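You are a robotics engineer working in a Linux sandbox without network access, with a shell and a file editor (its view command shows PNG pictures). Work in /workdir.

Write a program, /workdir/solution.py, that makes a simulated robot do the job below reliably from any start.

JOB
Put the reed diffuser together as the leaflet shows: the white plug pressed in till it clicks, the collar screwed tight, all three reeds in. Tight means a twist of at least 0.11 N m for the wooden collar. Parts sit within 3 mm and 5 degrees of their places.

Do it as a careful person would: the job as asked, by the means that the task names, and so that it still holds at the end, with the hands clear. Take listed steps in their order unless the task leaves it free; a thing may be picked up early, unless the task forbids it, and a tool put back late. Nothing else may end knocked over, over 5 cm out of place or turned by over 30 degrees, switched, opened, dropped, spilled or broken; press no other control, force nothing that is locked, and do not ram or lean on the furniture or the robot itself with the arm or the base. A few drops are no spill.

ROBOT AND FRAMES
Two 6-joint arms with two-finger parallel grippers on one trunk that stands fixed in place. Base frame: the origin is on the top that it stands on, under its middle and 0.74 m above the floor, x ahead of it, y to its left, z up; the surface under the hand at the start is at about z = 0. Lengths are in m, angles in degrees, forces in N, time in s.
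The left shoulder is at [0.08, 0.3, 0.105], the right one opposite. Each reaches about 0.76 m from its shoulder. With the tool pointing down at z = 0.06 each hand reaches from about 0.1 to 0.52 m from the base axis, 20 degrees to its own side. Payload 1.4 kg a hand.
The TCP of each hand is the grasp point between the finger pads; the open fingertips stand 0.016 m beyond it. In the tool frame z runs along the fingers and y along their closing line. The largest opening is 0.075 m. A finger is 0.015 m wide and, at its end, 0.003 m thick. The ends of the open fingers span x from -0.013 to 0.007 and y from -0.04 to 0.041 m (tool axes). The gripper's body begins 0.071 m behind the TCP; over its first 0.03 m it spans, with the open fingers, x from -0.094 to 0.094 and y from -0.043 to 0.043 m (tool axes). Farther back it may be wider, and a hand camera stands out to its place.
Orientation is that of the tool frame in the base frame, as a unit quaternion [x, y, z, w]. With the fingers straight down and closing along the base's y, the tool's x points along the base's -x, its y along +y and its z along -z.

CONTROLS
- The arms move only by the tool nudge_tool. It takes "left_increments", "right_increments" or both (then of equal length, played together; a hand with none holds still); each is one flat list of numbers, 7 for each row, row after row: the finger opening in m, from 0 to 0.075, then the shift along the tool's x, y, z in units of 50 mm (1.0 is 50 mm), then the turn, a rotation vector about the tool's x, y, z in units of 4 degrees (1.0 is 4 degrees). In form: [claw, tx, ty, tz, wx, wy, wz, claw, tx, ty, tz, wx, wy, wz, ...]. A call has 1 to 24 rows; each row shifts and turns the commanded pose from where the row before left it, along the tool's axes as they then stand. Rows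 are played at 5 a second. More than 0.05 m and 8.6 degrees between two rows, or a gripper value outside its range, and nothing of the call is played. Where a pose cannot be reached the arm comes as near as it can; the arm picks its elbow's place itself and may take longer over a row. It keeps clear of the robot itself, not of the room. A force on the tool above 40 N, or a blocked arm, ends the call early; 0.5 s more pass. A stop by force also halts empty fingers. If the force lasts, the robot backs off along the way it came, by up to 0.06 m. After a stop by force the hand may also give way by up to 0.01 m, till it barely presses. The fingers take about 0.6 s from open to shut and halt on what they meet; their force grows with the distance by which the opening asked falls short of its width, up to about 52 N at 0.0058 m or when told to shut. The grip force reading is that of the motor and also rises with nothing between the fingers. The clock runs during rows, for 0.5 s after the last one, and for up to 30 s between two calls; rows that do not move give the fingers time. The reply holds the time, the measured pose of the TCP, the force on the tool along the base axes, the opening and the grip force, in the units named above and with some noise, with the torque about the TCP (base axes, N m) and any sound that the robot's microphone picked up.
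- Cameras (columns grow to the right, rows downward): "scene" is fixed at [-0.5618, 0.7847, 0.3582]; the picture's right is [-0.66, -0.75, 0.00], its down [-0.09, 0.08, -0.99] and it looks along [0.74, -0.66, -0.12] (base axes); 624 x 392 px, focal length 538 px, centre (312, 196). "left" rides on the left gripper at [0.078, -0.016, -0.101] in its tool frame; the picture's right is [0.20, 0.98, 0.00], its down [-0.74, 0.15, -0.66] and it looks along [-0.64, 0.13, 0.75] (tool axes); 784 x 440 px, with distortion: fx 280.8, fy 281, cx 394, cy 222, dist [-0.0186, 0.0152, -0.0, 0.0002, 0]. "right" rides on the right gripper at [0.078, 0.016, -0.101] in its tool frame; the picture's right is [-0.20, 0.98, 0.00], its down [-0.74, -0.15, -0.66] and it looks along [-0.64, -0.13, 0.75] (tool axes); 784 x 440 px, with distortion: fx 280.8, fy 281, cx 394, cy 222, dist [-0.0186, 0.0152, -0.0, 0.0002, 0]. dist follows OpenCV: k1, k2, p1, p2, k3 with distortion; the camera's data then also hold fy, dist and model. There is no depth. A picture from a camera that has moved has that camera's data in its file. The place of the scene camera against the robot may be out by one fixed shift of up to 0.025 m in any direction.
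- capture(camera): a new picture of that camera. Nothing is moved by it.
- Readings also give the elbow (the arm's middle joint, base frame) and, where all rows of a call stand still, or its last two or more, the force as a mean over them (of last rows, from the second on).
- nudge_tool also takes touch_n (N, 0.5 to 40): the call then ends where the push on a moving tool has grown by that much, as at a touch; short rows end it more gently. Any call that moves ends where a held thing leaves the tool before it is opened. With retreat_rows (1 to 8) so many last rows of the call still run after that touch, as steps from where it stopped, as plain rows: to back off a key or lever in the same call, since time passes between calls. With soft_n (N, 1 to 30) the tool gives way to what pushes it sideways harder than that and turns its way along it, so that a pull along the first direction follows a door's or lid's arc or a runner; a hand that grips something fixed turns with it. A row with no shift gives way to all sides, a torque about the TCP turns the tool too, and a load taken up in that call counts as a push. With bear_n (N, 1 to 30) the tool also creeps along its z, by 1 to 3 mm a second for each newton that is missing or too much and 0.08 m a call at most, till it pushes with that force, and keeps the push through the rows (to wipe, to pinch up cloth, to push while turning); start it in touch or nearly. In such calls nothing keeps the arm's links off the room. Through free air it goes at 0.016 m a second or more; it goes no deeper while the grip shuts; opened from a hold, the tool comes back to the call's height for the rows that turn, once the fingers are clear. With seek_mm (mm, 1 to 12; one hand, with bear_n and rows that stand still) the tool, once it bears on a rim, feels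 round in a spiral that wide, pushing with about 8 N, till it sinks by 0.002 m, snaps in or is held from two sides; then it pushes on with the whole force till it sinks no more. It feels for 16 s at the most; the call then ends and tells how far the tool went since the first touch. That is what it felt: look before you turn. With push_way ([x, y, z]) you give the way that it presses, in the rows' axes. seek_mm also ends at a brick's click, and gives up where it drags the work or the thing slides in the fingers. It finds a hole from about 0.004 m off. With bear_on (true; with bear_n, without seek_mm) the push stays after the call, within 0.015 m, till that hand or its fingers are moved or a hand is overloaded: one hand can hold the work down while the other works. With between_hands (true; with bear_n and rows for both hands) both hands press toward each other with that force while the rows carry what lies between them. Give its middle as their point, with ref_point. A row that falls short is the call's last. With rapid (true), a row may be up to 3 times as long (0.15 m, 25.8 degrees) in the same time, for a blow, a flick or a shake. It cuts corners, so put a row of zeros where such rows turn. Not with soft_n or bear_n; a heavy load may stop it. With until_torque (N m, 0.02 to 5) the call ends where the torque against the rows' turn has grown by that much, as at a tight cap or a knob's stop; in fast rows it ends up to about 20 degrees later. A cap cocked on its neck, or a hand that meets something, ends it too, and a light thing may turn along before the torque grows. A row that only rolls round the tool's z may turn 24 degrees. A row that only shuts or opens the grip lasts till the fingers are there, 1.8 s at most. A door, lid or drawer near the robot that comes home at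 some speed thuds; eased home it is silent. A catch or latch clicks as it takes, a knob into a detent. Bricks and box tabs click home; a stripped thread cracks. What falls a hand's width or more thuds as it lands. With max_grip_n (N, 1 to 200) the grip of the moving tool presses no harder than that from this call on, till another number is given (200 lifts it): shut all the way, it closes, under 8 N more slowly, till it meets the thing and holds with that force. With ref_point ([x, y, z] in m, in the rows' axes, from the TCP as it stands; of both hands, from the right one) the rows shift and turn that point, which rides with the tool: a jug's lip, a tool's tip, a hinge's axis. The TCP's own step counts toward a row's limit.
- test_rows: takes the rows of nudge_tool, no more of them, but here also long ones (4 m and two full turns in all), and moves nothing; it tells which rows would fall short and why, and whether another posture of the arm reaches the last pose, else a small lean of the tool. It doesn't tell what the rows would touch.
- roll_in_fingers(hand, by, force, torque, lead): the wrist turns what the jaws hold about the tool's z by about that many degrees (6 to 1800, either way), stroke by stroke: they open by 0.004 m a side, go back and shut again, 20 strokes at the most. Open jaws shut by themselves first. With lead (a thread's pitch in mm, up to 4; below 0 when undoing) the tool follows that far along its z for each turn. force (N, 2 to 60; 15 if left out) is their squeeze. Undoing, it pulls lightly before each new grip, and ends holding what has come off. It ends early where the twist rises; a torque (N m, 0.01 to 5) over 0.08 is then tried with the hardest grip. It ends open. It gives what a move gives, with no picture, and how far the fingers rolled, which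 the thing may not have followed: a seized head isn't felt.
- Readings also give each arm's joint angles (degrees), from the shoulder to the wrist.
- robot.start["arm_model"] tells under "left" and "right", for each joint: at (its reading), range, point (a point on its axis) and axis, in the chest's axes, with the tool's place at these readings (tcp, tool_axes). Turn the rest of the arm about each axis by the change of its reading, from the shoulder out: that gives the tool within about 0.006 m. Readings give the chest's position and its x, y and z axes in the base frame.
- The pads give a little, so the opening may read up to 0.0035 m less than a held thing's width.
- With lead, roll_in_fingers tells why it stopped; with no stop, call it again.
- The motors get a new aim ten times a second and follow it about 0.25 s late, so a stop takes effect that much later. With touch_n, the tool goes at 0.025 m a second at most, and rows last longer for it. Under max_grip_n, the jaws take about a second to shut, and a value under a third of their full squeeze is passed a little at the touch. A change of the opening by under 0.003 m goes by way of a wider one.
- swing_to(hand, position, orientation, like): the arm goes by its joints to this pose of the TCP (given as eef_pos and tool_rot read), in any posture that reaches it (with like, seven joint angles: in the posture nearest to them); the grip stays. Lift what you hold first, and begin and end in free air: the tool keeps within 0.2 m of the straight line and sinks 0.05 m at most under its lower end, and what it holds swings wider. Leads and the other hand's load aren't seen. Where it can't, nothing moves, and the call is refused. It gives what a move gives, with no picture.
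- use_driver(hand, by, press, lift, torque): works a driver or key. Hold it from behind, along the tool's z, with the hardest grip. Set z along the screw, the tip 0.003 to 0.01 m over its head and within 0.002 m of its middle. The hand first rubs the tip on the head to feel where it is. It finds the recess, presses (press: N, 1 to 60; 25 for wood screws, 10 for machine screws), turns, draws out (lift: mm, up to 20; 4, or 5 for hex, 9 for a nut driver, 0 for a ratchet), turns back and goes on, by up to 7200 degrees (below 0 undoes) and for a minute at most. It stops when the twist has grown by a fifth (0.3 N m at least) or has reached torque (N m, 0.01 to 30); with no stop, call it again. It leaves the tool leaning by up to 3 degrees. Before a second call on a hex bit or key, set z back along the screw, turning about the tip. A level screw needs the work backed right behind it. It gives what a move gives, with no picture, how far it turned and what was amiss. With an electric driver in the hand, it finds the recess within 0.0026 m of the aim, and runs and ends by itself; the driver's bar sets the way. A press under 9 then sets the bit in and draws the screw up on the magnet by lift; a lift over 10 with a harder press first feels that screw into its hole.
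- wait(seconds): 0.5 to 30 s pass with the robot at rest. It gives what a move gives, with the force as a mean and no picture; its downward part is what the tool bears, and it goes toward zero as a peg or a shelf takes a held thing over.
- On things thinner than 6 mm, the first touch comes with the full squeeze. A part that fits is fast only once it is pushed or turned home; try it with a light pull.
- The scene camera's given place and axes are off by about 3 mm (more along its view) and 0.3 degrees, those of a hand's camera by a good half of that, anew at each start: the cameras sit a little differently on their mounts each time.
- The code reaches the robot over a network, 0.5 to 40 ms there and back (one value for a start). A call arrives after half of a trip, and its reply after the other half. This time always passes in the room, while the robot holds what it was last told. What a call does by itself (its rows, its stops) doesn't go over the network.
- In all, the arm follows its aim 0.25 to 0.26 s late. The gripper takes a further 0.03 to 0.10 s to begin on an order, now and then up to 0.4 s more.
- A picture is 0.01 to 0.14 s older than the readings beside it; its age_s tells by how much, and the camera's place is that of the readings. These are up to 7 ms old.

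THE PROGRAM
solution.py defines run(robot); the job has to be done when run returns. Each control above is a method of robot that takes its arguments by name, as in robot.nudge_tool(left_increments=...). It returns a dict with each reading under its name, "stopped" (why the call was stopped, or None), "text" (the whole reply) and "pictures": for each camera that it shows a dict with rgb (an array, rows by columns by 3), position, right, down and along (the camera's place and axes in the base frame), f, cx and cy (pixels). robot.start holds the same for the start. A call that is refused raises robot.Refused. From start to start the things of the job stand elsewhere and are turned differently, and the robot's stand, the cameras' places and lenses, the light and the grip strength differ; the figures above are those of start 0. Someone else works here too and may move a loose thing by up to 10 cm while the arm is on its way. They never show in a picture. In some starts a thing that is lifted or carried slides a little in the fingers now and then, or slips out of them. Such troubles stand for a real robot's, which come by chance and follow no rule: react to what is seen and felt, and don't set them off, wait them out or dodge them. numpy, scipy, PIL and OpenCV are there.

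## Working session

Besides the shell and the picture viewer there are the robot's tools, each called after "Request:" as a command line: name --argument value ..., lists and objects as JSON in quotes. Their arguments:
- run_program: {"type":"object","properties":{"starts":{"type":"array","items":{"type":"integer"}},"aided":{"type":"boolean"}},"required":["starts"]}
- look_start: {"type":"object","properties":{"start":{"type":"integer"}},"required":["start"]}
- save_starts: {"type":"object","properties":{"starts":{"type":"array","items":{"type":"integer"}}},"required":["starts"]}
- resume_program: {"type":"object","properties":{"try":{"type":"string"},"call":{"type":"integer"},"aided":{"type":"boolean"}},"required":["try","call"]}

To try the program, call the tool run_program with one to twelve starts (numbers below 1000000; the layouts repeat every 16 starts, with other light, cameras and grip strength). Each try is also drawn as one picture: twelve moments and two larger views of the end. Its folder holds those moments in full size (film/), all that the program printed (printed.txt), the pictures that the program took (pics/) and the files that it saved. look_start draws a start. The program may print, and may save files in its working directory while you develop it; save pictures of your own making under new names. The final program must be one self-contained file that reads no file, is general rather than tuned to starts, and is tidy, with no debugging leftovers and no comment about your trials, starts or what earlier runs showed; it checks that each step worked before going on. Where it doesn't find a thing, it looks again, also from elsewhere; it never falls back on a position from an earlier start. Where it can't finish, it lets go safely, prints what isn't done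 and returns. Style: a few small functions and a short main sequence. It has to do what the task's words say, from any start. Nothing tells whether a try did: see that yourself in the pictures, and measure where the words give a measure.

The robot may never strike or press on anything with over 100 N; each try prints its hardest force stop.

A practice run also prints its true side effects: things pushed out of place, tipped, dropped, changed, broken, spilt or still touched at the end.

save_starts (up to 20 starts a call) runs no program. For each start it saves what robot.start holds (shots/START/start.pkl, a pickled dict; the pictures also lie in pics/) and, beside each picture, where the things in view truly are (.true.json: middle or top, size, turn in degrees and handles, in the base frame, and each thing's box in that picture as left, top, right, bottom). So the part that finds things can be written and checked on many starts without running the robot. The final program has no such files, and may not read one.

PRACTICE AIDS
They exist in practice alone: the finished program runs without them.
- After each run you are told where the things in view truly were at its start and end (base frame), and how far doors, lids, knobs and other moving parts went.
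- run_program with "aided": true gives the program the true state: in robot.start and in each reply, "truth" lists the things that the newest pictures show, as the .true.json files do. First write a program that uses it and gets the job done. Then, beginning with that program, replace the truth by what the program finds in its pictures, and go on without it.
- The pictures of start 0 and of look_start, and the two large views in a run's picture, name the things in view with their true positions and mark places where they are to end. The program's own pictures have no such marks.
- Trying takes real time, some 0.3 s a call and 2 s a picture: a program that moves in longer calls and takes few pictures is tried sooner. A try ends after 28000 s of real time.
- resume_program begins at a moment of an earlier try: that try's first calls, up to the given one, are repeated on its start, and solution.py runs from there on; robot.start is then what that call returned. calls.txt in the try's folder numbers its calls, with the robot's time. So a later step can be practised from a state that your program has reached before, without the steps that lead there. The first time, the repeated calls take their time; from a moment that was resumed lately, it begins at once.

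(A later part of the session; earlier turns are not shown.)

Request:
run_program --starts '[0,1,2,3,4,5,6,7,8,10,11,12]' --aided true

```text
start 0: the program ran to its end; ended at 73 s after 62 calls; force stops 0; side effects: none; picture: runs/019_start0/film.png
truly, at the start (base frame, m): diffuser bottle middle [0.249, -0.041, 0.05], turned -148.0 degrees; diffuser reed middle [0.268, -0.198, 0.097], turned -70.0 degrees; diffuser reed middle [0.318, -0.233, 0.097], turned -70.0 degrees; diffuser reed middle [0.369, -0.267, 0.097], turned -70.0 degrees; neck plug middle [0.427, -0.069, 0.01], turned 149.0 degrees; wooden collar middle [0.424, 0.019, 0.015], turned 163.0 degrees; reed board middle [0.316, -0.232, 0.02], turned -70.0 degrees; collar board middle [0.29, 0.129, 0.005], turned -106.0 degrees; diffuser leaflet middle [0.575, -0.035, 0.133], turned -90.0 degrees
truly, at the end (base frame, m): diffuser bottle middle [0.249, -0.041, 0.05], turned -148.0 degrees; diffuser reed middle [0.268, -0.198, 0.097], turned -70.0 degrees; diffuser reed middle [0.318, -0.233, 0.097], turned -70.0 degrees; diffuser reed middle [0.369, -0.267, 0.097], turned -70.0 degrees; neck plug middle [0.427, -0.069, 0.01], turned 149.0 degrees; reed board middle [0.316, -0.232, 0.02], turned -70.0 degrees; collar board middle [0.29, 0.129, 0.005], turned -106.0 degrees
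5070

start 1: the program ran to its end; ended at 72 s after 62 calls; force stops 0; side effects: none; picture: runs/019_start1/film.png
truly, at the start (base frame, m): diffuser bottle middle [0.268, 0.018, 0.05], turned -146.0 degrees; diffuser reed middle [0.203, -0.099, 0.097], turned -73.0 degrees; diffuser reed middle [0.251, -0.136, 0.097], turned -73.0 degrees; diffuser reed middle [0.299, -0.174, 0.097], turned -73.0 degrees; neck plug middle [0.372, 0.279, 0.01], turned -115.0 degrees; wooden collar middle [0.349, 0.102, 0.02], turned -75.0 degrees; collar board middle [0.265, 0.17, 0.005], turned -90.0 degrees; reed board middle [0.249, -0.136, 0.02], turned -73.0 degrees; diffuser leaflet middle [0.554, -0.021, 0.133], turned -86.0 degrees
truly, at the end (base frame, m): diffuser reed middle [0.203, -0.099, 0.097], turned -73.0 degrees; diffuser reed middle [0.251, -0.136, 0.097], turned -73.0 degrees; neck plug middle [0.372, 0.279, 0.01], turned -115.0 degrees; wooden collar middle [0.349, 0.102, 0.02], turned -75.0 degrees; collar board middle [0.265, 0.17, 0.005], turned -90.0 degrees; reed board middle [0.249, -0.136, 0.02], turned -73.0 degrees
4984

start 2: the program ran to its end; ended at 72 s after 62 calls; force stops 0; side effects: none; picture: runs/019_start2/film.png
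truly, at the start (base frame, m): diffuser bottle middle [0.206, -0.022, 0.05], turned -145.0 degrees; diffuser reed middle [0.352, -0.221, 0.097], turned -90.0 degrees; wooden collar middle [0.266, 0.302, 0.015], turned 145.0 degrees; collar board middle [0.315, 0.17, 0.005], turned -90.0 degrees; reed board middle [0.315, -0.17, 0.02], turned -90.0 degrees; diffuser leaflet middle [0.604, 0.079, 0.133], turned -93.0 degrees
truly, at the end (base frame, m): diffuser bottle middle [0.206, -0.022, 0.05], turned -145.0 degrees; diffuser reed middle [0.282, -0.121, 0.097], turned -90.0 degrees; diffuser reed middle [0.317, -0.171, 0.097], turned -90.0 degrees; diffuser reed middle [0.352, -0.221, 0.097], turned -90.0 degrees; wooden collar middle [0.266, 0.302, 0.015], turned 145.0 degrees; collar board middle [0.315, 0.17, 0.005], turned -90.0 degrees; reed board middle [0.315, -0.17, 0.02], turned -90.0 degrees
5469

start 3: the program ran to its end; ended at 73 s after 62 calls; force stops 0; side effects: none; picture: runs/019_start3/film.png
truly, at the start (base frame, m): diffuser bottle middle [0.419, 0.123, 0.05], turned -155.0 degrees; diffuser reed middle [0.269, -0.048, 0.097], turned -73.0 degrees; diffuser reed middle [0.317, -0.086, 0.097], turned -73.0 degrees; diffuser reed middle [0.365, -0.123, 0.097], turned -73.0 degrees; neck plug middle [0.188, 0.145, 0.01], turned 49.0 degrees; wooden collar middle [0.401, 0.349, 0.024], turned 95.0 degrees; collar board middle [0.337, 0.287, 0.005], turned -86.0 degrees; reed board middle [0.315, -0.085, 0.02], turned -73.0 degrees; diffuser leaflet middle [0.593, 0.108, 0.133], turned -91.0 degrees
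truly, at the end (base frame, m): diffuser bottle middle [0.419, 0.123, 0.05], turned -155.0 degrees; diffuser reed middle [0.269, -0.048, 0.097], turned -73.0 degrees; diffuser reed middle [0.317, -0.086, 0.097], turned -73.0 degrees; diffuser reed middle [0.365, -0.123, 0.097], turned -73.0 degrees; neck plug middle [0.188, 0.145, 0.01], turned 49.0 degrees; wooden collar middle [0.401, 0.349, 0.024], turned 95.0 degrees; collar board middle [0.337, 0.287, 0.005], turned -86.0 degrees; reed board middle [0.315, -0.085, 0.02], turned -73.0 degrees
5733

start 4: the program ran to its end; ended at 72 s after 62 calls; force stops 0; side effects: none; picture: runs/019_start4/film.png
truly, at the start (base frame, m): diffuser bottle middle [0.324, 0.061, 0.05], turned -100.0 degrees; diffuser reed middle [0.18, -0.07, 0.097], turned -92.0 degrees; diffuser reed middle [0.213, -0.121, 0.097], turned -92.0 degrees; neck plug middle [0.245, 0.353, 0.01], turned -160.0 degrees; wooden collar middle [0.186, 0.246, 0.024], turned 45.0 degrees; collar board middle [0.212, 0.241, 0.005], turned -81.0 degrees; diffuser leaflet middle [0.509, 0.041, 0.133], turned -92.0 degrees; reed board middle [0.211, -0.12, 0.02], turned -92.0 degrees; box leaflet middle [0.749, -0.22, 0.013], turned -90.0 degrees
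truly, at the end (base frame, m): diffuser bottle middle [0.324, 0.061, 0.05], turned -100.0 degrees; diffuser reed middle [0.213, -0.121, 0.097], turned -92.0 degrees; diffuser reed middle [0.246, -0.172, 0.097], turned -92.0 degrees; neck plug middle [0.245, 0.353, 0.01], turned -160.0 degrees; wooden collar middle [0.186, 0.246, 0.024], turned 45.0 degrees; collar board middle [0.212, 0.241, 0.005], turned -81.0 degrees; reed board middle [0.211, -0.12, 0.02], turned -92.0 degrees; diffuser leaflet middle [0.509, 0.041, 0.133], turned -92.0 degrees
4923

start 5: the program ran to its end; ended at 73 s after 62 calls; force stops 0; side effects: none; picture: runs/019_start5/film.png
truly, at the start (base frame, m): diffuser bottle middle [0.359, -0.012, 0.05], turned 10.0 degrees; diffuser reed middle [0.269, -0.106, 0.097], turned -82.0 degrees; diffuser reed middle [0.311, -0.15, 0.097], turned -82.0 degrees; diffuser reed middle [0.353, -0.195, 0.097], turned -82.0 degrees; neck plug middle [0.423, 0.066, 0.01], turned -9.0 degrees; wooden collar middle [0.297, 0.189, 0.024], turned 98.0 degrees; collar board middle [0.305, 0.198, 0.005], turned -67.0 degrees; reed board middle [0.309, -0.15, 0.02], turned -82.0 degrees; diffuser leaflet middle [0.595, -0.017, 0.133], turned -88.0 degrees
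truly, at the end (base frame, m): diffuser bottle middle [0.359, -0.012, 0.05], turned 10.0 degrees; diffuser reed middle [0.311, -0.15, 0.097], turned -82.0 degrees; diffuser reed middle [0.353, -0.195, 0.097], turned -82.0 degrees; neck plug middle [0.423, 0.066, 0.01], turned -9.0 degrees; wooden collar middle [0.297, 0.189, 0.024], turned 98.0 degrees; collar board middle [0.305, 0.198, 0.005], turned -67.0 degrees; reed board middle [0.309, -0.15, 0.02], turned -82.0 degrees
5232

start 6: the program ran to its end; ended at 75 s after 62 calls; force stops 0; side effects: none; picture: runs/019_start6/film.png
truly, at the start (base frame, m): diffuser bottle middle [0.389, 0.092, 0.05], turned 82.0 degrees; diffuser reed middle [0.253, -0.061, 0.097], turned -76.0 degrees; diffuser reed middle [0.3, -0.101, 0.097], turned -76.0 degrees; diffuser reed middle [0.346, -0.141, 0.097], turned -76.0 degrees; neck plug middle [0.404, 0.17, 0.01], turned -158.0 degrees; wooden collar middle [0.378, 0.275, 0.02], turned 32.0 degrees; collar board middle [0.287, 0.255, 0.005], turned -100.0 degrees; diffuser leaflet middle [0.579, 0.128, 0.133], turned -80.0 degrees; reed board middle [0.297, -0.1, 0.02], turned -76.0 degrees
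truly, at the end (base frame, m): diffuser bottle middle [0.389, 0.092, 0.05], turned 82.0 degrees; diffuser reed middle [0.253, -0.061, 0.097], turned -76.0 degrees; diffuser reed middle [0.3, -0.101, 0.097], turned -76.0 degrees; diffuser reed middle [0.346, -0.141, 0.097], turned -76.0 degrees; neck plug middle [0.404, 0.17, 0.01], turned -158.0 degrees; wooden collar middle [0.378, 0.275, 0.02], turned 32.0 degrees; collar board middle [0.287, 0.255, 0.005], turned -100.0 degrees; reed board middle [0.297, -0.1, 0.02], turned -76.0 degrees; diffuser leaflet middle [0.579, 0.128, 0.133], turned -80.0 degrees
5521

start 7: the program ran to its end; ended at 73 s after 62 calls; force stops 0; side effects: none; picture: runs/019_start7/film.png
truly, at the start (base frame, m): diffuser bottle middle [0.316, -0.093, 0.05], turned 109.0 degrees; diffuser reed middle [0.227, -0.221, 0.097], turned -91.0 degrees; diffuser reed middle [0.267, -0.271, 0.097], turned -90.0 degrees; diffuser reed middle [0.303, -0.321, 0.097], turned -90.0 degrees; neck plug middle [0.154, -0.204, 0.01], turned 74.0 degrees; wooden collar middle [0.22, 0.052, 0.024], turned 157.0 degrees; reed board middle [0.265, -0.27, 0.02], turned -90.0 degrees; collar board middle [0.274, 0.094, 0.005], turned -78.0 degrees; diffuser leaflet middle [0.525, -0.029, 0.133], turned -96.0 degrees
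truly, at the end (base frame, m): diffuser bottle middle [0.316, -0.093, 0.05], turned 109.0 degrees; diffuser reed middle [0.303, -0.321, 0.097], turned -90.0 degrees; neck plug middle [0.154, -0.204, 0.01], turned 74.0 degrees; wooden collar middle [0.22, 0.052, 0.024], turned 157.0 degrees; reed board middle [0.265, -0.27, 0.02], turned -90.0 degrees; collar board middle [0.274, 0.094, 0.005], turned -78.0 degrees
5033

start 8: the program ran to its end; ended at 72 s after 62 calls; force stops 0; side effects: none; picture: runs/019_start8/film.png
truly, at the start (base frame, m): diffuser bottle middle [0.088, -0.058, 0.05], turned 168.0 degrees; diffuser reed middle [0.182, -0.171, 0.097], turned -90.0 degrees; diffuser reed middle [0.217, -0.221, 0.097], turned -90.0 degrees; diffuser reed middle [0.252, -0.271, 0.097], turned -90.0 degrees; neck plug middle [0.038, 0.109, 0.01], turned 60.0 degrees; wooden collar middle [0.339, 0.025, 0.015], turned 64.0 degrees; reed board middle [0.215, -0.22, 0.02], turned -90.0 degrees; diffuser leaflet middle [0.504, -0.076, 0.133], turned -87.0 degrees; collar board middle [0.217, 0.148, 0.005], turned -91.0 degrees
truly, at the end (base frame, m): diffuser bottle middle [0.088, -0.058, 0.05], turned 168.0 degrees; diffuser reed middle [0.182, -0.171, 0.097], turned -90.0 degrees; diffuser reed middle [0.217, -0.221, 0.097], turned -90.0 degrees; diffuser reed middle [0.252, -0.271, 0.097], turned -90.0 degrees; neck plug middle [0.038, 0.109, 0.01], turned 60.0 degrees; wooden collar middle [0.339, 0.025, 0.015], turned 64.0 degrees; reed board middle [0.215, -0.22, 0.02], turned -90.0 degrees; collar board middle [0.217, 0.148, 0.005], turned -91.0 degrees; diffuser leaflet middle [0.504, -0.076, 0.133], turned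 -87.0 degrees
4717

start 10: the program ran to its end; ended at 74 s after 62 calls; force stops 0; side effects: none; picture: runs/019_start10/film.png
truly, at the start (base frame, m): diffuser bottle middle [0.264, -0.05, 0.05], turned -82.0 degrees; diffuser reed middle [0.232, -0.171, 0.097], turned -90.0 degrees; diffuser reed middle [0.302, -0.271, 0.097], turned -90.0 degrees; neck plug middle [0.258, 0.124, 0.019], turned 5.0 degrees; wooden collar middle [0.231, 0.196, 0.02], turned 41.0 degrees; reed board middle [0.265, -0.22, 0.02], turned -90.0 degrees; collar board middle [0.243, 0.106, 0.005], turned -81.0 degrees; diffuser leaflet middle [0.539, -0.035, 0.133], turned -95.0 degrees; wick dish middle [0.21, -0.205, -0.161], turned -90.0 degrees
truly, at the end (base frame, m): diffuser bottle middle [0.264, -0.05, 0.05], turned -82.0 degrees; diffuser reed middle [0.267, -0.217, 0.097], turned -91.0 degrees; diffuser reed middle [0.302, -0.271, 0.097], turned -90.0 degrees; neck plug middle [0.258, 0.124, 0.019], turned 5.0 degrees; wooden collar middle [0.231, 0.196, 0.02], turned 41.0 degrees; reed board middle [0.265, -0.22, 0.02], turned -90.0 degrees; collar board middle [0.243, 0.106, 0.005], turned -81.0 degrees
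4752

start 11: the program ran to its end; ended at 72 s after 62 calls; force stops 0; side effects: none; picture: runs/019_start11/film.png
truly, at the start (base frame, m): diffuser bottle middle [0.294, 0.037, 0.05], turned 49.0 degrees; diffuser reed middle [0.169, -0.121, 0.097], turned -80.0 degrees; diffuser reed middle [0.212, -0.165, 0.097], turned -80.0 degrees; diffuser reed middle [0.255, -0.208, 0.097], turned -80.0 degrees; neck plug middle [0.235, 0.307, 0.01], turned 128.0 degrees; wooden collar middle [0.103, 0.116, 0.015], turned -158.0 degrees; collar board middle [0.215, 0.17, 0.005], turned -90.0 degrees; reed board middle [0.21, -0.164, 0.02], turned -80.0 degrees; diffuser leaflet middle [0.501, 0.017, 0.133], turned -90.0 degrees
truly, at the end (base frame, m): diffuser bottle middle [0.294, 0.037, 0.05], turned 49.0 degrees; neck plug middle [0.235, 0.307, 0.01], turned 128.0 degrees; wooden collar middle [0.103, 0.116, 0.015], turned -158.0 degrees; reed board middle [0.21, -0.164, 0.02], turned -80.0 degrees; collar board middle [0.215, 0.17, 0.005], turned -90.0 degrees
4461

start 12: the program ran to its end; ended at 73 s after 62 calls; force stops 0; side effects: none; picture: runs/019_start12/film.png
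truly, at the start (base frame, m): diffuser bottle middle [0.131, 0.152, 0.05], turned 165.0 degrees; diffuser reed middle [0.235, -0.064, 0.097], turned -91.0 degrees; diffuser reed middle [0.269, -0.114, 0.097], turned -91.0 degrees; diffuser reed middle [0.303, -0.165, 0.097], turned -91.0 degrees; neck plug middle [0.14, 0.003, 0.01], turned -38.0 degrees; wooden collar middle [0.389, 0.116, 0.015], turned 90.0 degrees; collar board middle [0.281, 0.249, 0.005], turned -70.0 degrees; reed board middle [0.267, -0.113, 0.02], turned -91.0 degrees; diffuser leaflet middle [0.561, 0.084, 0.133], turned -90.0 degrees
truly, at the end (base frame, m): diffuser bottle middle [0.131, 0.152, 0.05], turned 165.0 degrees; neck plug middle [0.14, 0.003, 0.01], turned -38.0 degrees; wooden collar middle [0.389, 0.116, 0.015], turned 90.0 degrees; collar board middle [0.281, 0.249, 0.005], turned -70.0 degrees; reed board middle [0.267, -0.113, 0.02], turned -91.0 degrees; diffuser leaflet middle [0.561, 0.084, 0.133], turned -90.0 degrees
5370
```

```bash
cd /workdir && ls && ls src dev runs && cat build.sh && wc -l src/*.py dev/*.py
```

```text
build.sh
dev
pics
runs
shots
solution.py
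src
start0
dev:
base.py
cache_9.pkl
design.py
kin.py
mask_left.png
mask_right.png
off.py
reedfit.py
sfm.py
tools.py
x1.py
x10.py
x11.py
x12.py
x13.py
x2.py
x3.py
x4.py
x5.py
x6.py
x7.py
x8.py
x9.py

runs:
002_start0
003_start0
003_start5
003_start9
004_start9
005_start9
006_start9
007_start9
008_start9
009_start9
010_start9
011_start9
012_start9
013_start9
014_start9
015_start9
016_start9
017_start9
018_start9
019_start0
019_start1
019_start10
019_start11
019_start12
019_start2
019_start3
019_start4
019_start5
019_start6
019_start7
019_start8

src:
a_geometry.py
b_arm.py
c_view.py
d_calibrate.py
e_plan.py
f_fit.py
#!/bin/bash
cd /workdir; cat src/[a-f]_*.py "$@" > solution.py
   58 src/a_geometry.py
  142 src/b_arm.py
   69 src/c_view.py
   77 src/d_calibrate.py
   94 src/e_plan.py
   90 src/f_fit.py
   49 dev/base.py
   57 dev/design.py
   34 dev/kin.py
   34 dev/off.py
   90 dev/reedfit.py
   92 dev/sfm.py
   99 dev/tools.py
    6 dev/x1.py
   14 dev/x10.py
   36 dev/x11.py
   20 dev/x12.py
    6 dev/x13.py
   22 dev/x2.py
   27 dev/x3.py
   24 dev/x4.py
   24 dev/x5.py
   18 dev/x6.py
   11 dev/x7.py
   24 dev/x8.py
   14 dev/x9.py
 1231 total
```

```bash
cd /workdir && cat src/a_geometry.py src/b_arm.py src/c_view.py
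```

```text
import itertools

import cv2
import numpy as np
from scipy.optimize import least_squares
from scipy.spatial.transform import Rotation

UP = np.array([0.0, 0.0, 1.0])


# ---------------------------------------------------------------- geometry

def unit(v):
    return v / np.linalg.norm(v, axis=-1, keepdims=True)


def turn(axis, degrees):
    """The 4 x 4 pose that turns about 'x', 'y' or 'z'."""
    i, j = {"x": (1, 2), "y": (2, 0), "z": (0, 1)}[axis]
    pose = np.eye(4)
    pose[i, i] = pose[j, j] = np.cos(np.radians(degrees))
    pose[j, i] = np.sin(np.radians(degrees))
    pose[i, j] = -pose[j, i]
    return pose


def shift(offset, rotation_degrees=None):
    """The 4 x 4 pose with this offset and, if given, this rotation vector."""
    pose = np.eye(4)
    pose[:3, 3] = offset
    if rotation_degrees is not None:
        pose[:3, :3] = cv2.Rodrigues(np.radians(np.array(rotation_degrees, float)))[0]
    return pose


def carry(pose, points):
    return np.asarray(points) @ pose[:3, :3].T + pose[:3, 3]


def rotation_of(pose):
    return Rotation.from_matrix(pose[:3, :3]).as_rotvec(degrees=True)


def angle_between(a, b):
    return np.degrees(np.arccos(np.clip(unit(a) @ unit(b), -1, 1)))


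def line_between(start, end, step, step_degrees=7.0):
    """Poses along a straight line, without its start."""
    way, twist = end[:3, 3] - start[:3, 3], rotation_of(np.linalg.inv(start) @ end)
    count = int(max(np.linalg.norm(way) / step, np.linalg.norm(twist) / step_degrees)) + 1
    return [shift(way * k / count) @ start @ shift(0, twist * k / count) for k in range(1, count + 1)]


def tool_pose(point, heading, lean):
    """The tool at a point, its fingers leaning from straight down toward the heading."""
    return shift(point) @ turn("z", heading) @ turn("y", 180 - lean)


# ---------------------------------------------------------------- the arms

UPPER_ARM, FOREARM, CRANK, WRIST = 0.264, 0.2525, 13.82, 0.074
WRIST_TO_TCP = np.array([0.0441, 0.0, 0.1666])
JOINT_LOW = np.array([-148.0, -88.0, 2.0, -88.0, 2.0, -118.0])
JOINT_HIGH = np.array([173.0, 118.0, 175.0, 88.0, 178.0, 118.0])
LINK_MASSES = (1.47, 0.98, 0.47, 0.4, 0.6)
OPEN = 0.075

# What the readings leave out, per arm: joint offsets (degrees), the sag of joints 2 to 5 (degrees per N m),
# the shift (m) and turn (degrees) of the camera on its mount, and the shift and lean of the arm's foot.
ERROR_MEAN = np.array([0.0] * 6 + [0.05, 0.04, 0.4, 0.85] + [0.0] * 11)
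ERROR_SPREAD = np.array([3.0] * 6 + [0.015, 0.015, 0.12, 0.2] + [0.0018] * 3 + [0.15] * 3 + [0.004] * 3 + [0.6] * 2)


class Arm:
    """One arm's geometry. Joint angles and poses are true ones unless they are called 'read'."""

    def __init__(self, robot, side):
        self.robot, self.side, self.sign = robot, side, 1 if side == "right" else -1
        self.read_foot = shift([0.06, -0.3 * self.sign, 0.105])
        self.set_error(ERROR_MEAN)
        self.reply = robot.start
        self.opening = OPEN
        read = np.delete(robot.start["arm_model"][side]["at"], 2)
        self.aim = self.tool(read, read=True)
        self.mount = np.linalg.inv(self.aim) @ camera_pose(robot.start["pictures"][side])

    def set_error(self, error):
        self.error = error
        self.foot = self.read_foot @ shift(error[16:19], [*error[19:], 0])
        self.lens_shift, self.lens_turn = shift(error[10:13]), shift(0, error[13:16])

    def links(self, q, read=False):
        """The poses of shoulder, elbow, wrist pitch, wrist centre and TCP."""
        shoulder = (self.read_foot if read else self.foot) @ turn("z", self.sign * q[0]) @ shift([0.02, 0, 0]) @ turn("y", q[1])
        elbow = shoulder @ shift(UP * UPPER_ARM) @ turn("y", q[2] - CRANK)
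        pitch = elbow @ shift(UP * FOREARM) @ turn("y", q[3] + CRANK)
        wrist = pitch @ shift(UP * WRIST) @ turn("x", self.sign * (q[4] - 90))
        return shoulder, elbow, pitch, wrist, wrist @ turn("z", self.sign * q[5]) @ shift(WRIST_TO_TCP)

    def tool(self, q, read=False):
        return self.links(q, read)[-1]

    def solve(self, pose, read=False):
        """The joint angles of a tool pose, whatever their ranges; NaN where it is too far."""
        pose = np.linalg.inv(self.read_foot if read else self.foot) @ pose
        wrist = carry(pose, -WRIST_TO_TCP)
        yaw = np.degrees(np.arctan2(wrist[1], wrist[0]))
        rest = turn("z", -yaw) @ pose
        pitch = np.degrees(np.arctan2(rest[0, 2], rest[2, 2])) % 360
        sway = -np.degrees(np.arcsin(np.clip(rest[1, 2], -1, 1)))
        rest = turn("x", -sway) @ turn("y", -pitch) @ rest
        out = np.hypot(*wrist[:2]) - 0.02 - WRIST * np.sin(np.radians(pitch))
        up = wrist[2] - WRIST * np.cos(np.radians(pitch))
        bend = (out ** 2 + up ** 2 - UPPER_ARM ** 2 - FOREARM ** 2) / (2 * UPPER_ARM * FOREARM)
        if abs(bend) > 0.98:
            return np.full(6, np.nan)
        shoulder = np.degrees(np.arctan2(out, up) - np.arctan2(FOREARM * np.sqrt(1 - bend ** 2), UPPER_ARM + FOREARM * bend))
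        elbow = np.degrees(np.arccos(bend)) + CRANK
        roll = np.degrees(np.arctan2(rest[1, 0], rest[0, 0]))
        return np.array([self.sign * yaw, shoulder, elbow, pitch - shoulder - elbow, 90 + self.sign * sway, self.sign * roll])

    def weight_torques(self, q):
        """The torque of the arm's weight on joints 2 to 5."""
        links = self.links(q)
        at = [link[:3, 3] for link in links[:4]]
        centres = [(a + b) / 2 for a, b in zip(at, at[1:])] + [carry(links[3], UP * d) for d in (0.01, 0.08)]
        axes = [links[0][:3, 1]] * 3 + [self.sign * links[3][:3, 0]]
        levers = [np.array(LINK_MASSES[j:]) @ (centres[j:] - at[j]) for j in range(4)]
        return np.array([9.81 * (axis[1] * lever[0] - axis[0] * lever[1]) for axis, lever in zip(axes, levers)])

    def deviation(self, q):
        """True joint angles less read ones."""
        return self.error[:6] + np.r_[0, self.error[6:10] * self.weight_torques(q), 0]

    def read_pose(self):
        reply = self.reply
        return shift(reply[self.side + "_eef_pos"], Rotation.from_quat(reply[self.side + "_tool_rot"]).as_rotvec(degrees=True))

    def joints(self, read_pose=None):
        read = self.solve(self.read_pose() if read_pose is None else read_pose, read=True)
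        return read + self.deviation(read)

    def pose(self):
        return self.tool(self.joints())

    def aimed_pose(self):
        return self.tool(self.joints(self.aim))

    def lens(self):
        """The camera's pose in the tool frame."""
        return self.lens_shift @ self.mount @ self.lens_turn

    def spare_range(self, q):
        """Degrees left till the first joint is at its end."""
        read = q - self.error[:6] - np.r_[0, self.error[6:10] * [6.0, 4.5, 0.3, 0.0], 0]
        return -np.inf if np.isnan(q[0]) else min((read - JOINT_LOW).min(), (JOINT_HIGH - read).min())

    def rows(self, path):
        """The rows of nudge_tool that lead through these joint angles."""
        rows = []
        for q in path:
            aim = self.tool(q - self.deviation(q), read=True)
            step = np.linalg.inv(self.aim) @ aim
            rows.append([self.opening, *step[:3, 3] / 0.05, *rotation_of(step) / 4])
            self.aim = aim
        return rows

    def play(self, path, still=0, **options):
        """Moves through these joint angles. Returns why it was stopped, if it was."""
        rows = self.rows(path) + [[self.opening] + [0] * 6] * still
        for first in range(0, len(rows), 24):
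            increments = np.ravel(rows[first:first + 24]).tolist()
            self.reply = self.robot.nudge_tool(**{self.side + "_increments": increments}, **options)
            stop = self.reply["stopped"] or self.reply.get(self.side + " hand out of reach, approached as far as the arm can")
            if stop:
                self.aim = self.read_pose()
                return stop
        return None

    def move(self, pose, step=0.03, **options):
        return self.play([self.solve(p) for p in line_between(self.aimed_pose(), pose, step)], **options)

    def swing(self, *stations, **options):
        """Moves joint by joint through these stations."""
        path = [self.joints(self.aim)]
        for station in stations:
            start = path[-1]
            for count in itertools.count(1):
                leg = np.linspace(start, station, count + 1)
                steps = [np.linalg.inv(self.tool(a)) @ self.tool(b) for a, b in zip(leg, leg[1:])]
                if all(np.linalg.norm(s[:3, 3]) < 0.035 and np.linalg.norm(rotation_of(s)) < 8 for s in steps):
                    break
            path.extend(leg[1:])
        return self.play(path[1:], **options)

    def look(self):
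        self.reply = self.robot.wait(seconds=0.5)
        return View(self, self.robot.capture(camera=self.side)["pictures"][self.side])


# ---------------------------------------------------------------- pictures

FINGER_CORNERS = np.array([[-0.003, 0, 0.016], [0.004, 0, 0.016], [0.004, 0.003, 0.016], [-0.012, 0, 0], [-0.045, 0, -0.061],
                           [0.007, 0, -0.061], [0.007, 0.028, -0.061], [0.007, 0.028, -0.075], [-0.045, 0, -0.075]])
BODY_CORNERS = np.array(list(itertools.product((-0.06, -0.003), (-0.06, 0.06), (-0.1, -0.063))))


def camera_pose(picture):
    axes = np.array([picture["right"], picture["down"], picture["along"]]).T
    return shift(picture["position"], Rotation.from_matrix(axes).as_rotvec(degrees=True))


class View:
    """A picture of a hand's camera and where it was taken."""

    def __init__(self, arm, picture):
        self.arm, self.rgb, self.opening = arm, picture["rgb"], arm.opening
        self.focal = np.array([picture["f"], picture.get("fy", picture["f"])])
        self.centre = np.array([picture["cx"], picture["cy"]])
        self.distortion = np.array(picture.get("dist", np.zeros(5)), float)
        self.read = arm.solve(camera_pose(picture) @ np.linalg.inv(arm.mount), read=True)
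        self.place()
        self.tones = np.sqrt(self.rgb.astype(np.float32) / 255)
        self.free = self.mask_gripper()

    def place(self, play=0.0):
        self.tool = self.arm.tool(self.read + self.arm.deviation(self.read) + play)
        self.pose = self.tool @ self.arm.lens()
        self.origin = self.pose[:3, 3]

    def project(self, points):
        """Pixels of points in the base frame; what is behind the camera lands far outside."""
        local = (np.asarray(points) - self.origin) @ self.pose[:3, :3]
        flat = np.clip(local[..., :2] / np.maximum(local[..., 2:], 1e-6), -3, 3)
        radius2 = (flat ** 2).sum(-1, keepdims=True)
        return flat * (1 + self.distortion[0] * radius2 + self.distortion[1] * radius2 ** 2) * self.focal + self.centre

    def local_rays(self, pixels):
        matrix = np.array([[self.focal[0], 0, self.centre[0]], [0, self.focal[1], self.centre[1]], [0, 0, 1]])
        flat = cv2.undistortPoints(np.array(pixels, float).reshape(-1, 1, 2), matrix, self.distortion).reshape(-1, 2)
        return unit(np.c_[flat, np.ones(len(flat))])

    def rays(self, pixels):
        return self.local_rays(pixels) @ self.pose[:3, :3].T

    def colours(self, pixels):
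        """The colours at these pixels, interpolated, on a scale where shade matters little."""
        return sample(self.tones, pixels)

    def shows(self, points):
        """Which of these points lie in the picture and not behind the own gripper."""
        return sample(self.free, self.project(points)) > 0.99

    def mask_gripper(self):
        free = np.ones(self.rgb.shape[:2], np.float32)
        finger = FINGER_CORNERS + [0, self.opening / 2, 0]
        for corners in (finger, finger * [1, -1, 1], BODY_CORNERS):
            outline = cv2.convexHull(self.project(carry(self.tool, corners)).astype(np.int32))
            cv2.fillConvexPoly(free, outline, 0)
        return cv2.erode(free, np.ones((7, 7)), borderValue=0)


def sample(image, pixels):
    grid = np.asarray(pixels, np.float32).reshape(-1, 2)
    padded = np.resize(grid, (len(grid) // 1024 + 1, 1024, 2)) if len(grid) else np.zeros((1, 1, 2), np.float32)
    values = cv2.remap(image, padded, None, cv2.INTER_LINEAR)
    return values.reshape(-1, *image.shape[2:])[:len(grid)].reshape(np.shape(pixels)[:-1] + image.shape[2:])
```

```bash
cd /workdir && cat src/d_calibrate.py src/e_plan.py
```

```text
# ---------------------------------------------------------------- self-calibration

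JOINT_PLAY = 0.07


def features(view):
    gray = cv2.cvtColor(view.rgb, cv2.COLOR_RGB2GRAY)
    sift = cv2.SIFT_create(2500, contrastThreshold=0.008, enable_precise_upscale=True)
    points, looks = sift.detectAndCompute(gray, cv2.erode(view.free, np.ones((7, 7))).astype(np.uint8))
    return view.local_rays([p.pt for p in points]), np.sqrt(looks / looks.sum(1, keepdims=True))


def match_views(views):
    """For each feature that two pictures share: their numbers and its rays in both cameras."""
    found, matches = [features(view) for view in views], []
    for a, b in itertools.combinations(range(len(views)), 2):
        likeness = found[a][1] @ found[b][1].T
        own, best = np.arange(len(likeness)), likeness.argmax(1)
        first = likeness[own, best]
        mutual = likeness.max(0)[best] == first
        likeness[own, best] = 0
        sure = mutual & (1 - first < 0.6 * (1 - likeness.max(1)))
        matches.append((np.full(sure.sum(), a), np.full(sure.sum(), b), found[a][0][sure], found[b][0][best[sure]]))
    return [np.concatenate(column) for column in zip(*matches)]


def crossing(first, second, matches):
    """For each match, given the camera poses for its two sides: the place where its rays meet, by how many
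    radians they miss each other, and by how many they miss meeting on the table."""
    a, b, ray_a, ray_b = matches
    ray_a, ray_b = np.einsum("nij,nj->ni", first[a, :3, :3], ray_a), np.einsum("nij,nj->ni", second[b, :3, :3], ray_b)
    eye_a, eye_b = first[a, :3, 3], second[b, :3, 3]
    base, normal = eye_b - eye_a, np.cross(ray_a, ray_b)
    spread = np.linalg.norm(normal, axis=1) + 1e-9
    depth_a, depth_b = ((np.cross(base, ray) * normal).sum(1) / spread ** 2 for ray in (ray_b, ray_a))
    places = (eye_a + ray_a * depth_a[:, None] + eye_b + ray_b * depth_b[:, None]) / 2
    scale = np.hypot(depth_a, depth_b) + 1e-9
    apart = np.where(np.minimum(depth_a, depth_b) > 0.08, (base * normal).sum(1) / spread / scale, 1.0)
    on_table = (places[:, 0] > -0.1) & (places[:, 0] < 0.45) & (abs(places[:, 1]) < 0.5) & (abs(places[:, 2]) < 0.025) & (abs(apart) < 0.005)
    return places, apart, np.where(on_table, places[:, 2] * spread / scale, 1.0)


def calibrate(arms, views):
    """Finds each arm's errors from features that the pictures share. Returns the places of those features."""
    matches, count = match_views(views), len(ERROR_MEAN)
    spread = np.r_[ERROR_SPREAD, ERROR_SPREAD, np.full(6 * len(views), JOINT_PLAY)]
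    nudges = [shift(step[:3], np.degrees(step[3:])) for step in np.eye(6) * 1e-6]

    def poses_for(x):
        for arm, error in zip(arms, (x * spread)[:2 * count].reshape(2, -1)):
            arm.set_error(ERROR_MEAN + error)
        for view, play in zip(views, (x * spread)[2 * count:].reshape(-1, 6)):
            view.place(play)
        return np.array([view.pose for view in views])

    def misses(first, second):
        return np.concatenate(crossing(first, second, matches)[1:])

    x = np.zeros(len(spread))
    still = np.linalg.inv(poses_for(x))
    moves = np.array([still @ poses_for(step) for step in np.eye(len(x)) * 1e-3]).reshape(-1, 4, 4)
    slopes = np.c_[moves[:, :3, 3], Rotation.from_matrix(moves[:, :3, :3]).as_rotvec()].reshape(len(x), -1).T / 1e-3
    columns = np.tile(np.c_[matches[0][:, None] * 6 + np.arange(6), matches[1][:, None] * 6 + np.arange(6)], (2, 1))
    for pixels in (30, 20, 12, 8, 5, 3, 2, 2, 1.5, 1.5, 1, 1, 0.7, 0.7, 0.7, 0.7, 0.7):
        poses, tolerance = poses_for(x), pixels / views[0].focal[0]
        miss = misses(poses, poses)
        change = np.array([misses(poses @ n, poses) for n in nudges] + [misses(poses, poses @ n) for n in nudges]).T - miss[:, None]
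        weight = (abs(change).max(1) < 1e-3) / (1 + (miss / tolerance) ** 2) / tolerance
        jacobian = np.zeros((len(miss), 6 * len(views)))
        np.put_along_axis(jacobian, columns, change * weight[:, None] / 1e-6, axis=1)
        normal, gradient = slopes.T @ (jacobian.T @ jacobian) @ slopes, slopes.T @ (jacobian.T @ (miss * weight))
        x -= np.linalg.solve(normal + np.eye(len(x)), gradient + x)
    poses = poses_for(x)
    places, apart, _ = crossing(poses, poses, matches)
    return places[abs(apart) < tolerance]


# ---------------------------------------------------------------- keeping clear

# Balls (x, y, z, radius) in the tool frame; those of a finger are counted from its pad.
FINGER_BALLS = np.array([[-0.001, 0.002, 0.012, 0.004], [-0.003, 0.003, 0.0, 0.008], [-0.007, 0.006, -0.019, 0.012],
                         [-0.011, 0.010, -0.039, 0.017], [-0.005, 0.015, -0.056, 0.016], [-0.04, 0.014, -0.06, 0.02],
                         [-0.075, 0.014, -0.068, 0.018]])
BODY_BALLS = np.array([[x, y, -0.086, 0.023] for x in (-0.018, -0.07) for y in (-0.025, 0.025)]
                      + [[-0.044, 0, z, 0.033] for z in (-0.12, -0.16)] + [[-0.082, 0, -0.1, 0.018], [0.005, 0, -0.125, 0.012], [0.03, 0, -0.12, 0.014], [0.052, 0, -0.116, 0.016]])
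TRUNK = [([0, 0, 0], [0, 0, 0.05], 0.055), ([0, 0, 0.05], [-0.15, 0, 0.6], 0.03)]


def balls_of(arm, q, opening, load):
    """The arm as balls: the hand with its load first, then wrist, forearm and upper arm."""
    shoulder, elbow, pitch, wrist, tool = arm.links(q)
    finger = FINGER_BALLS + [0, opening / 2, 0, 0]
    hand = np.vstack([finger, finger * [1, -1, 1, 1], BODY_BALLS, [*arm.mount[:3, 3] + [0.005, 0, -0.007], 0.021], *load])
    centres = [carry(tool, hand[:, :3]), carry(pitch, [[0, 0, 0], [-0.06, 0, WRIST]]),
               carry(elbow, [[-0.055 * (1 - k / 5), 0, 0.05 * k] for k in range(5)]),
               carry(shoulder, [[0, 0, 0.053 * k] for k in range(6)])]
    return np.vstack(centres), np.r_[hand[:, 3], 0.042, 0.038, 0.06, [0.04] * 4, 0.055, [0.042] * 4, 0.055]


def distance_to_rods(points, rods):
    """From each point to the nearest of some round-ended rods (one end, other end, radius)."""
    start, end, radius = (np.array(column, float) for column in zip(*rods))
    way, offset = end - start, points[:, None] - start
    along = np.clip((offset * way).sum(2) / ((way ** 2).sum(1) + 1e-12), 0, 1)
    return (np.linalg.norm(offset - along[..., None] * way, axis=2) - radius).min(1)


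class Room:
    """What the arms must not touch: table, trunk, leaflet, each other, and loose things as rods."""

    def __init__(self, arms):
        self.arms, self.things, self.leaflet = arms, {}, None

    def distance_to_leaflet(self, points):
        local = carry(np.linalg.inv(self.leaflet), points)
        slope = np.arctan2(0.0965, 0.265)
        faces = [(abs(local[:, 0]) - 0.0965) * np.cos(slope) + local[:, 2] * np.sin(slope), abs(local[:, 1]) - 0.215, local[:, 2] - 0.265]
        return np.maximum(np.linalg.norm(np.maximum(faces, 0), axis=0) * 0.9, np.max(faces, axis=0))

    def gauge(self, arm, opening=None, skip=(), load=(), alone=False):
        """A function that tells the arm's clearance at given joint angles."""
        opening = arm.opening if opening is None else opening
        rods = TRUNK + [rod for name, own in self.things.items() if name not in skip for rod in own]
        if not alone:
            other = self.arms[arm is self.arms[0]]
            rods += [(c, c, r + 0.01) for c, r in zip(*balls_of(other, other.joints(), other.opening, ()))]
        rods.append((*carry(arm.foot, [-UP * 0.1, -UP * 0.04]), 0.05))

        def clearance(q):
            if not arm.spare_range(q) > 0.5:
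                return -1.0
            centres, radii = balls_of(arm, q, opening, load)
            free = np.minimum(distance_to_rods(centres, rods), self.distance_to_leaflet(centres))
            free = np.minimum(free, np.minimum(0.62 - centres[:, 0], centres[:, 2] + 0.01))[:-6]
            own = distance_to_rods(centres[:-13], [(centres[-6], centres[-1], 0.05)])
            return min((free - radii[:-6]).min(), (own - radii[:-13]).min())
        return clearance


def find_route(clearance, start, goal, margin=0.02):
    """Stations in joint space from start to goal that keep the margin, or None."""
    ends = [(start, min(clearance(start), margin) - 0.002), (goal, min(clearance(goal), margin) - 0.002)]

    def is_free(a, b):
        count = int(abs(b - a).max() / 2) + 2
        for q in np.linspace(a, b, count)[np.argsort(np.arange(count) % 5, kind="stable")]:
            if clearance(q) < min(margin, *(least + abs(q - end).max() * 0.001 for end, least in ends)):
                return False
        return True

    if is_free(start, goal):
        return [goal]
    random = np.random.default_rng(0)
    trees = [[[start]], [[goal]]]
    for attempt in range(500):
        grown, other = trees[attempt % 2], trees[1 - attempt % 2]
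        target = start + (goal - start) * random.random() + random.normal([0, -12, -5, -5, 0, 0], [15, 15, 15, 12, 15, 25])
        branch = min(grown, key=lambda b: np.linalg.norm(b[-1] - target))
        target = branch[-1] + (target - branch[-1]) * random.uniform(0.3, 1)
        if clearance(target) > 0 and is_free(branch[-1], target):
            grown.append(branch + [target])
            near = min(other, key=lambda b: np.linalg.norm(b[-1] - target))
            if is_free(target, near[-1]):
                route = (grown[-1] + near[::-1])[::1 if attempt % 2 == 0 else -1]
                for k in range(len(route) - 2, 0, -1):
                    if is_free(route[k - 1], route[k + 1]):
                        del route[k]
                return route[1:]
    return None
```

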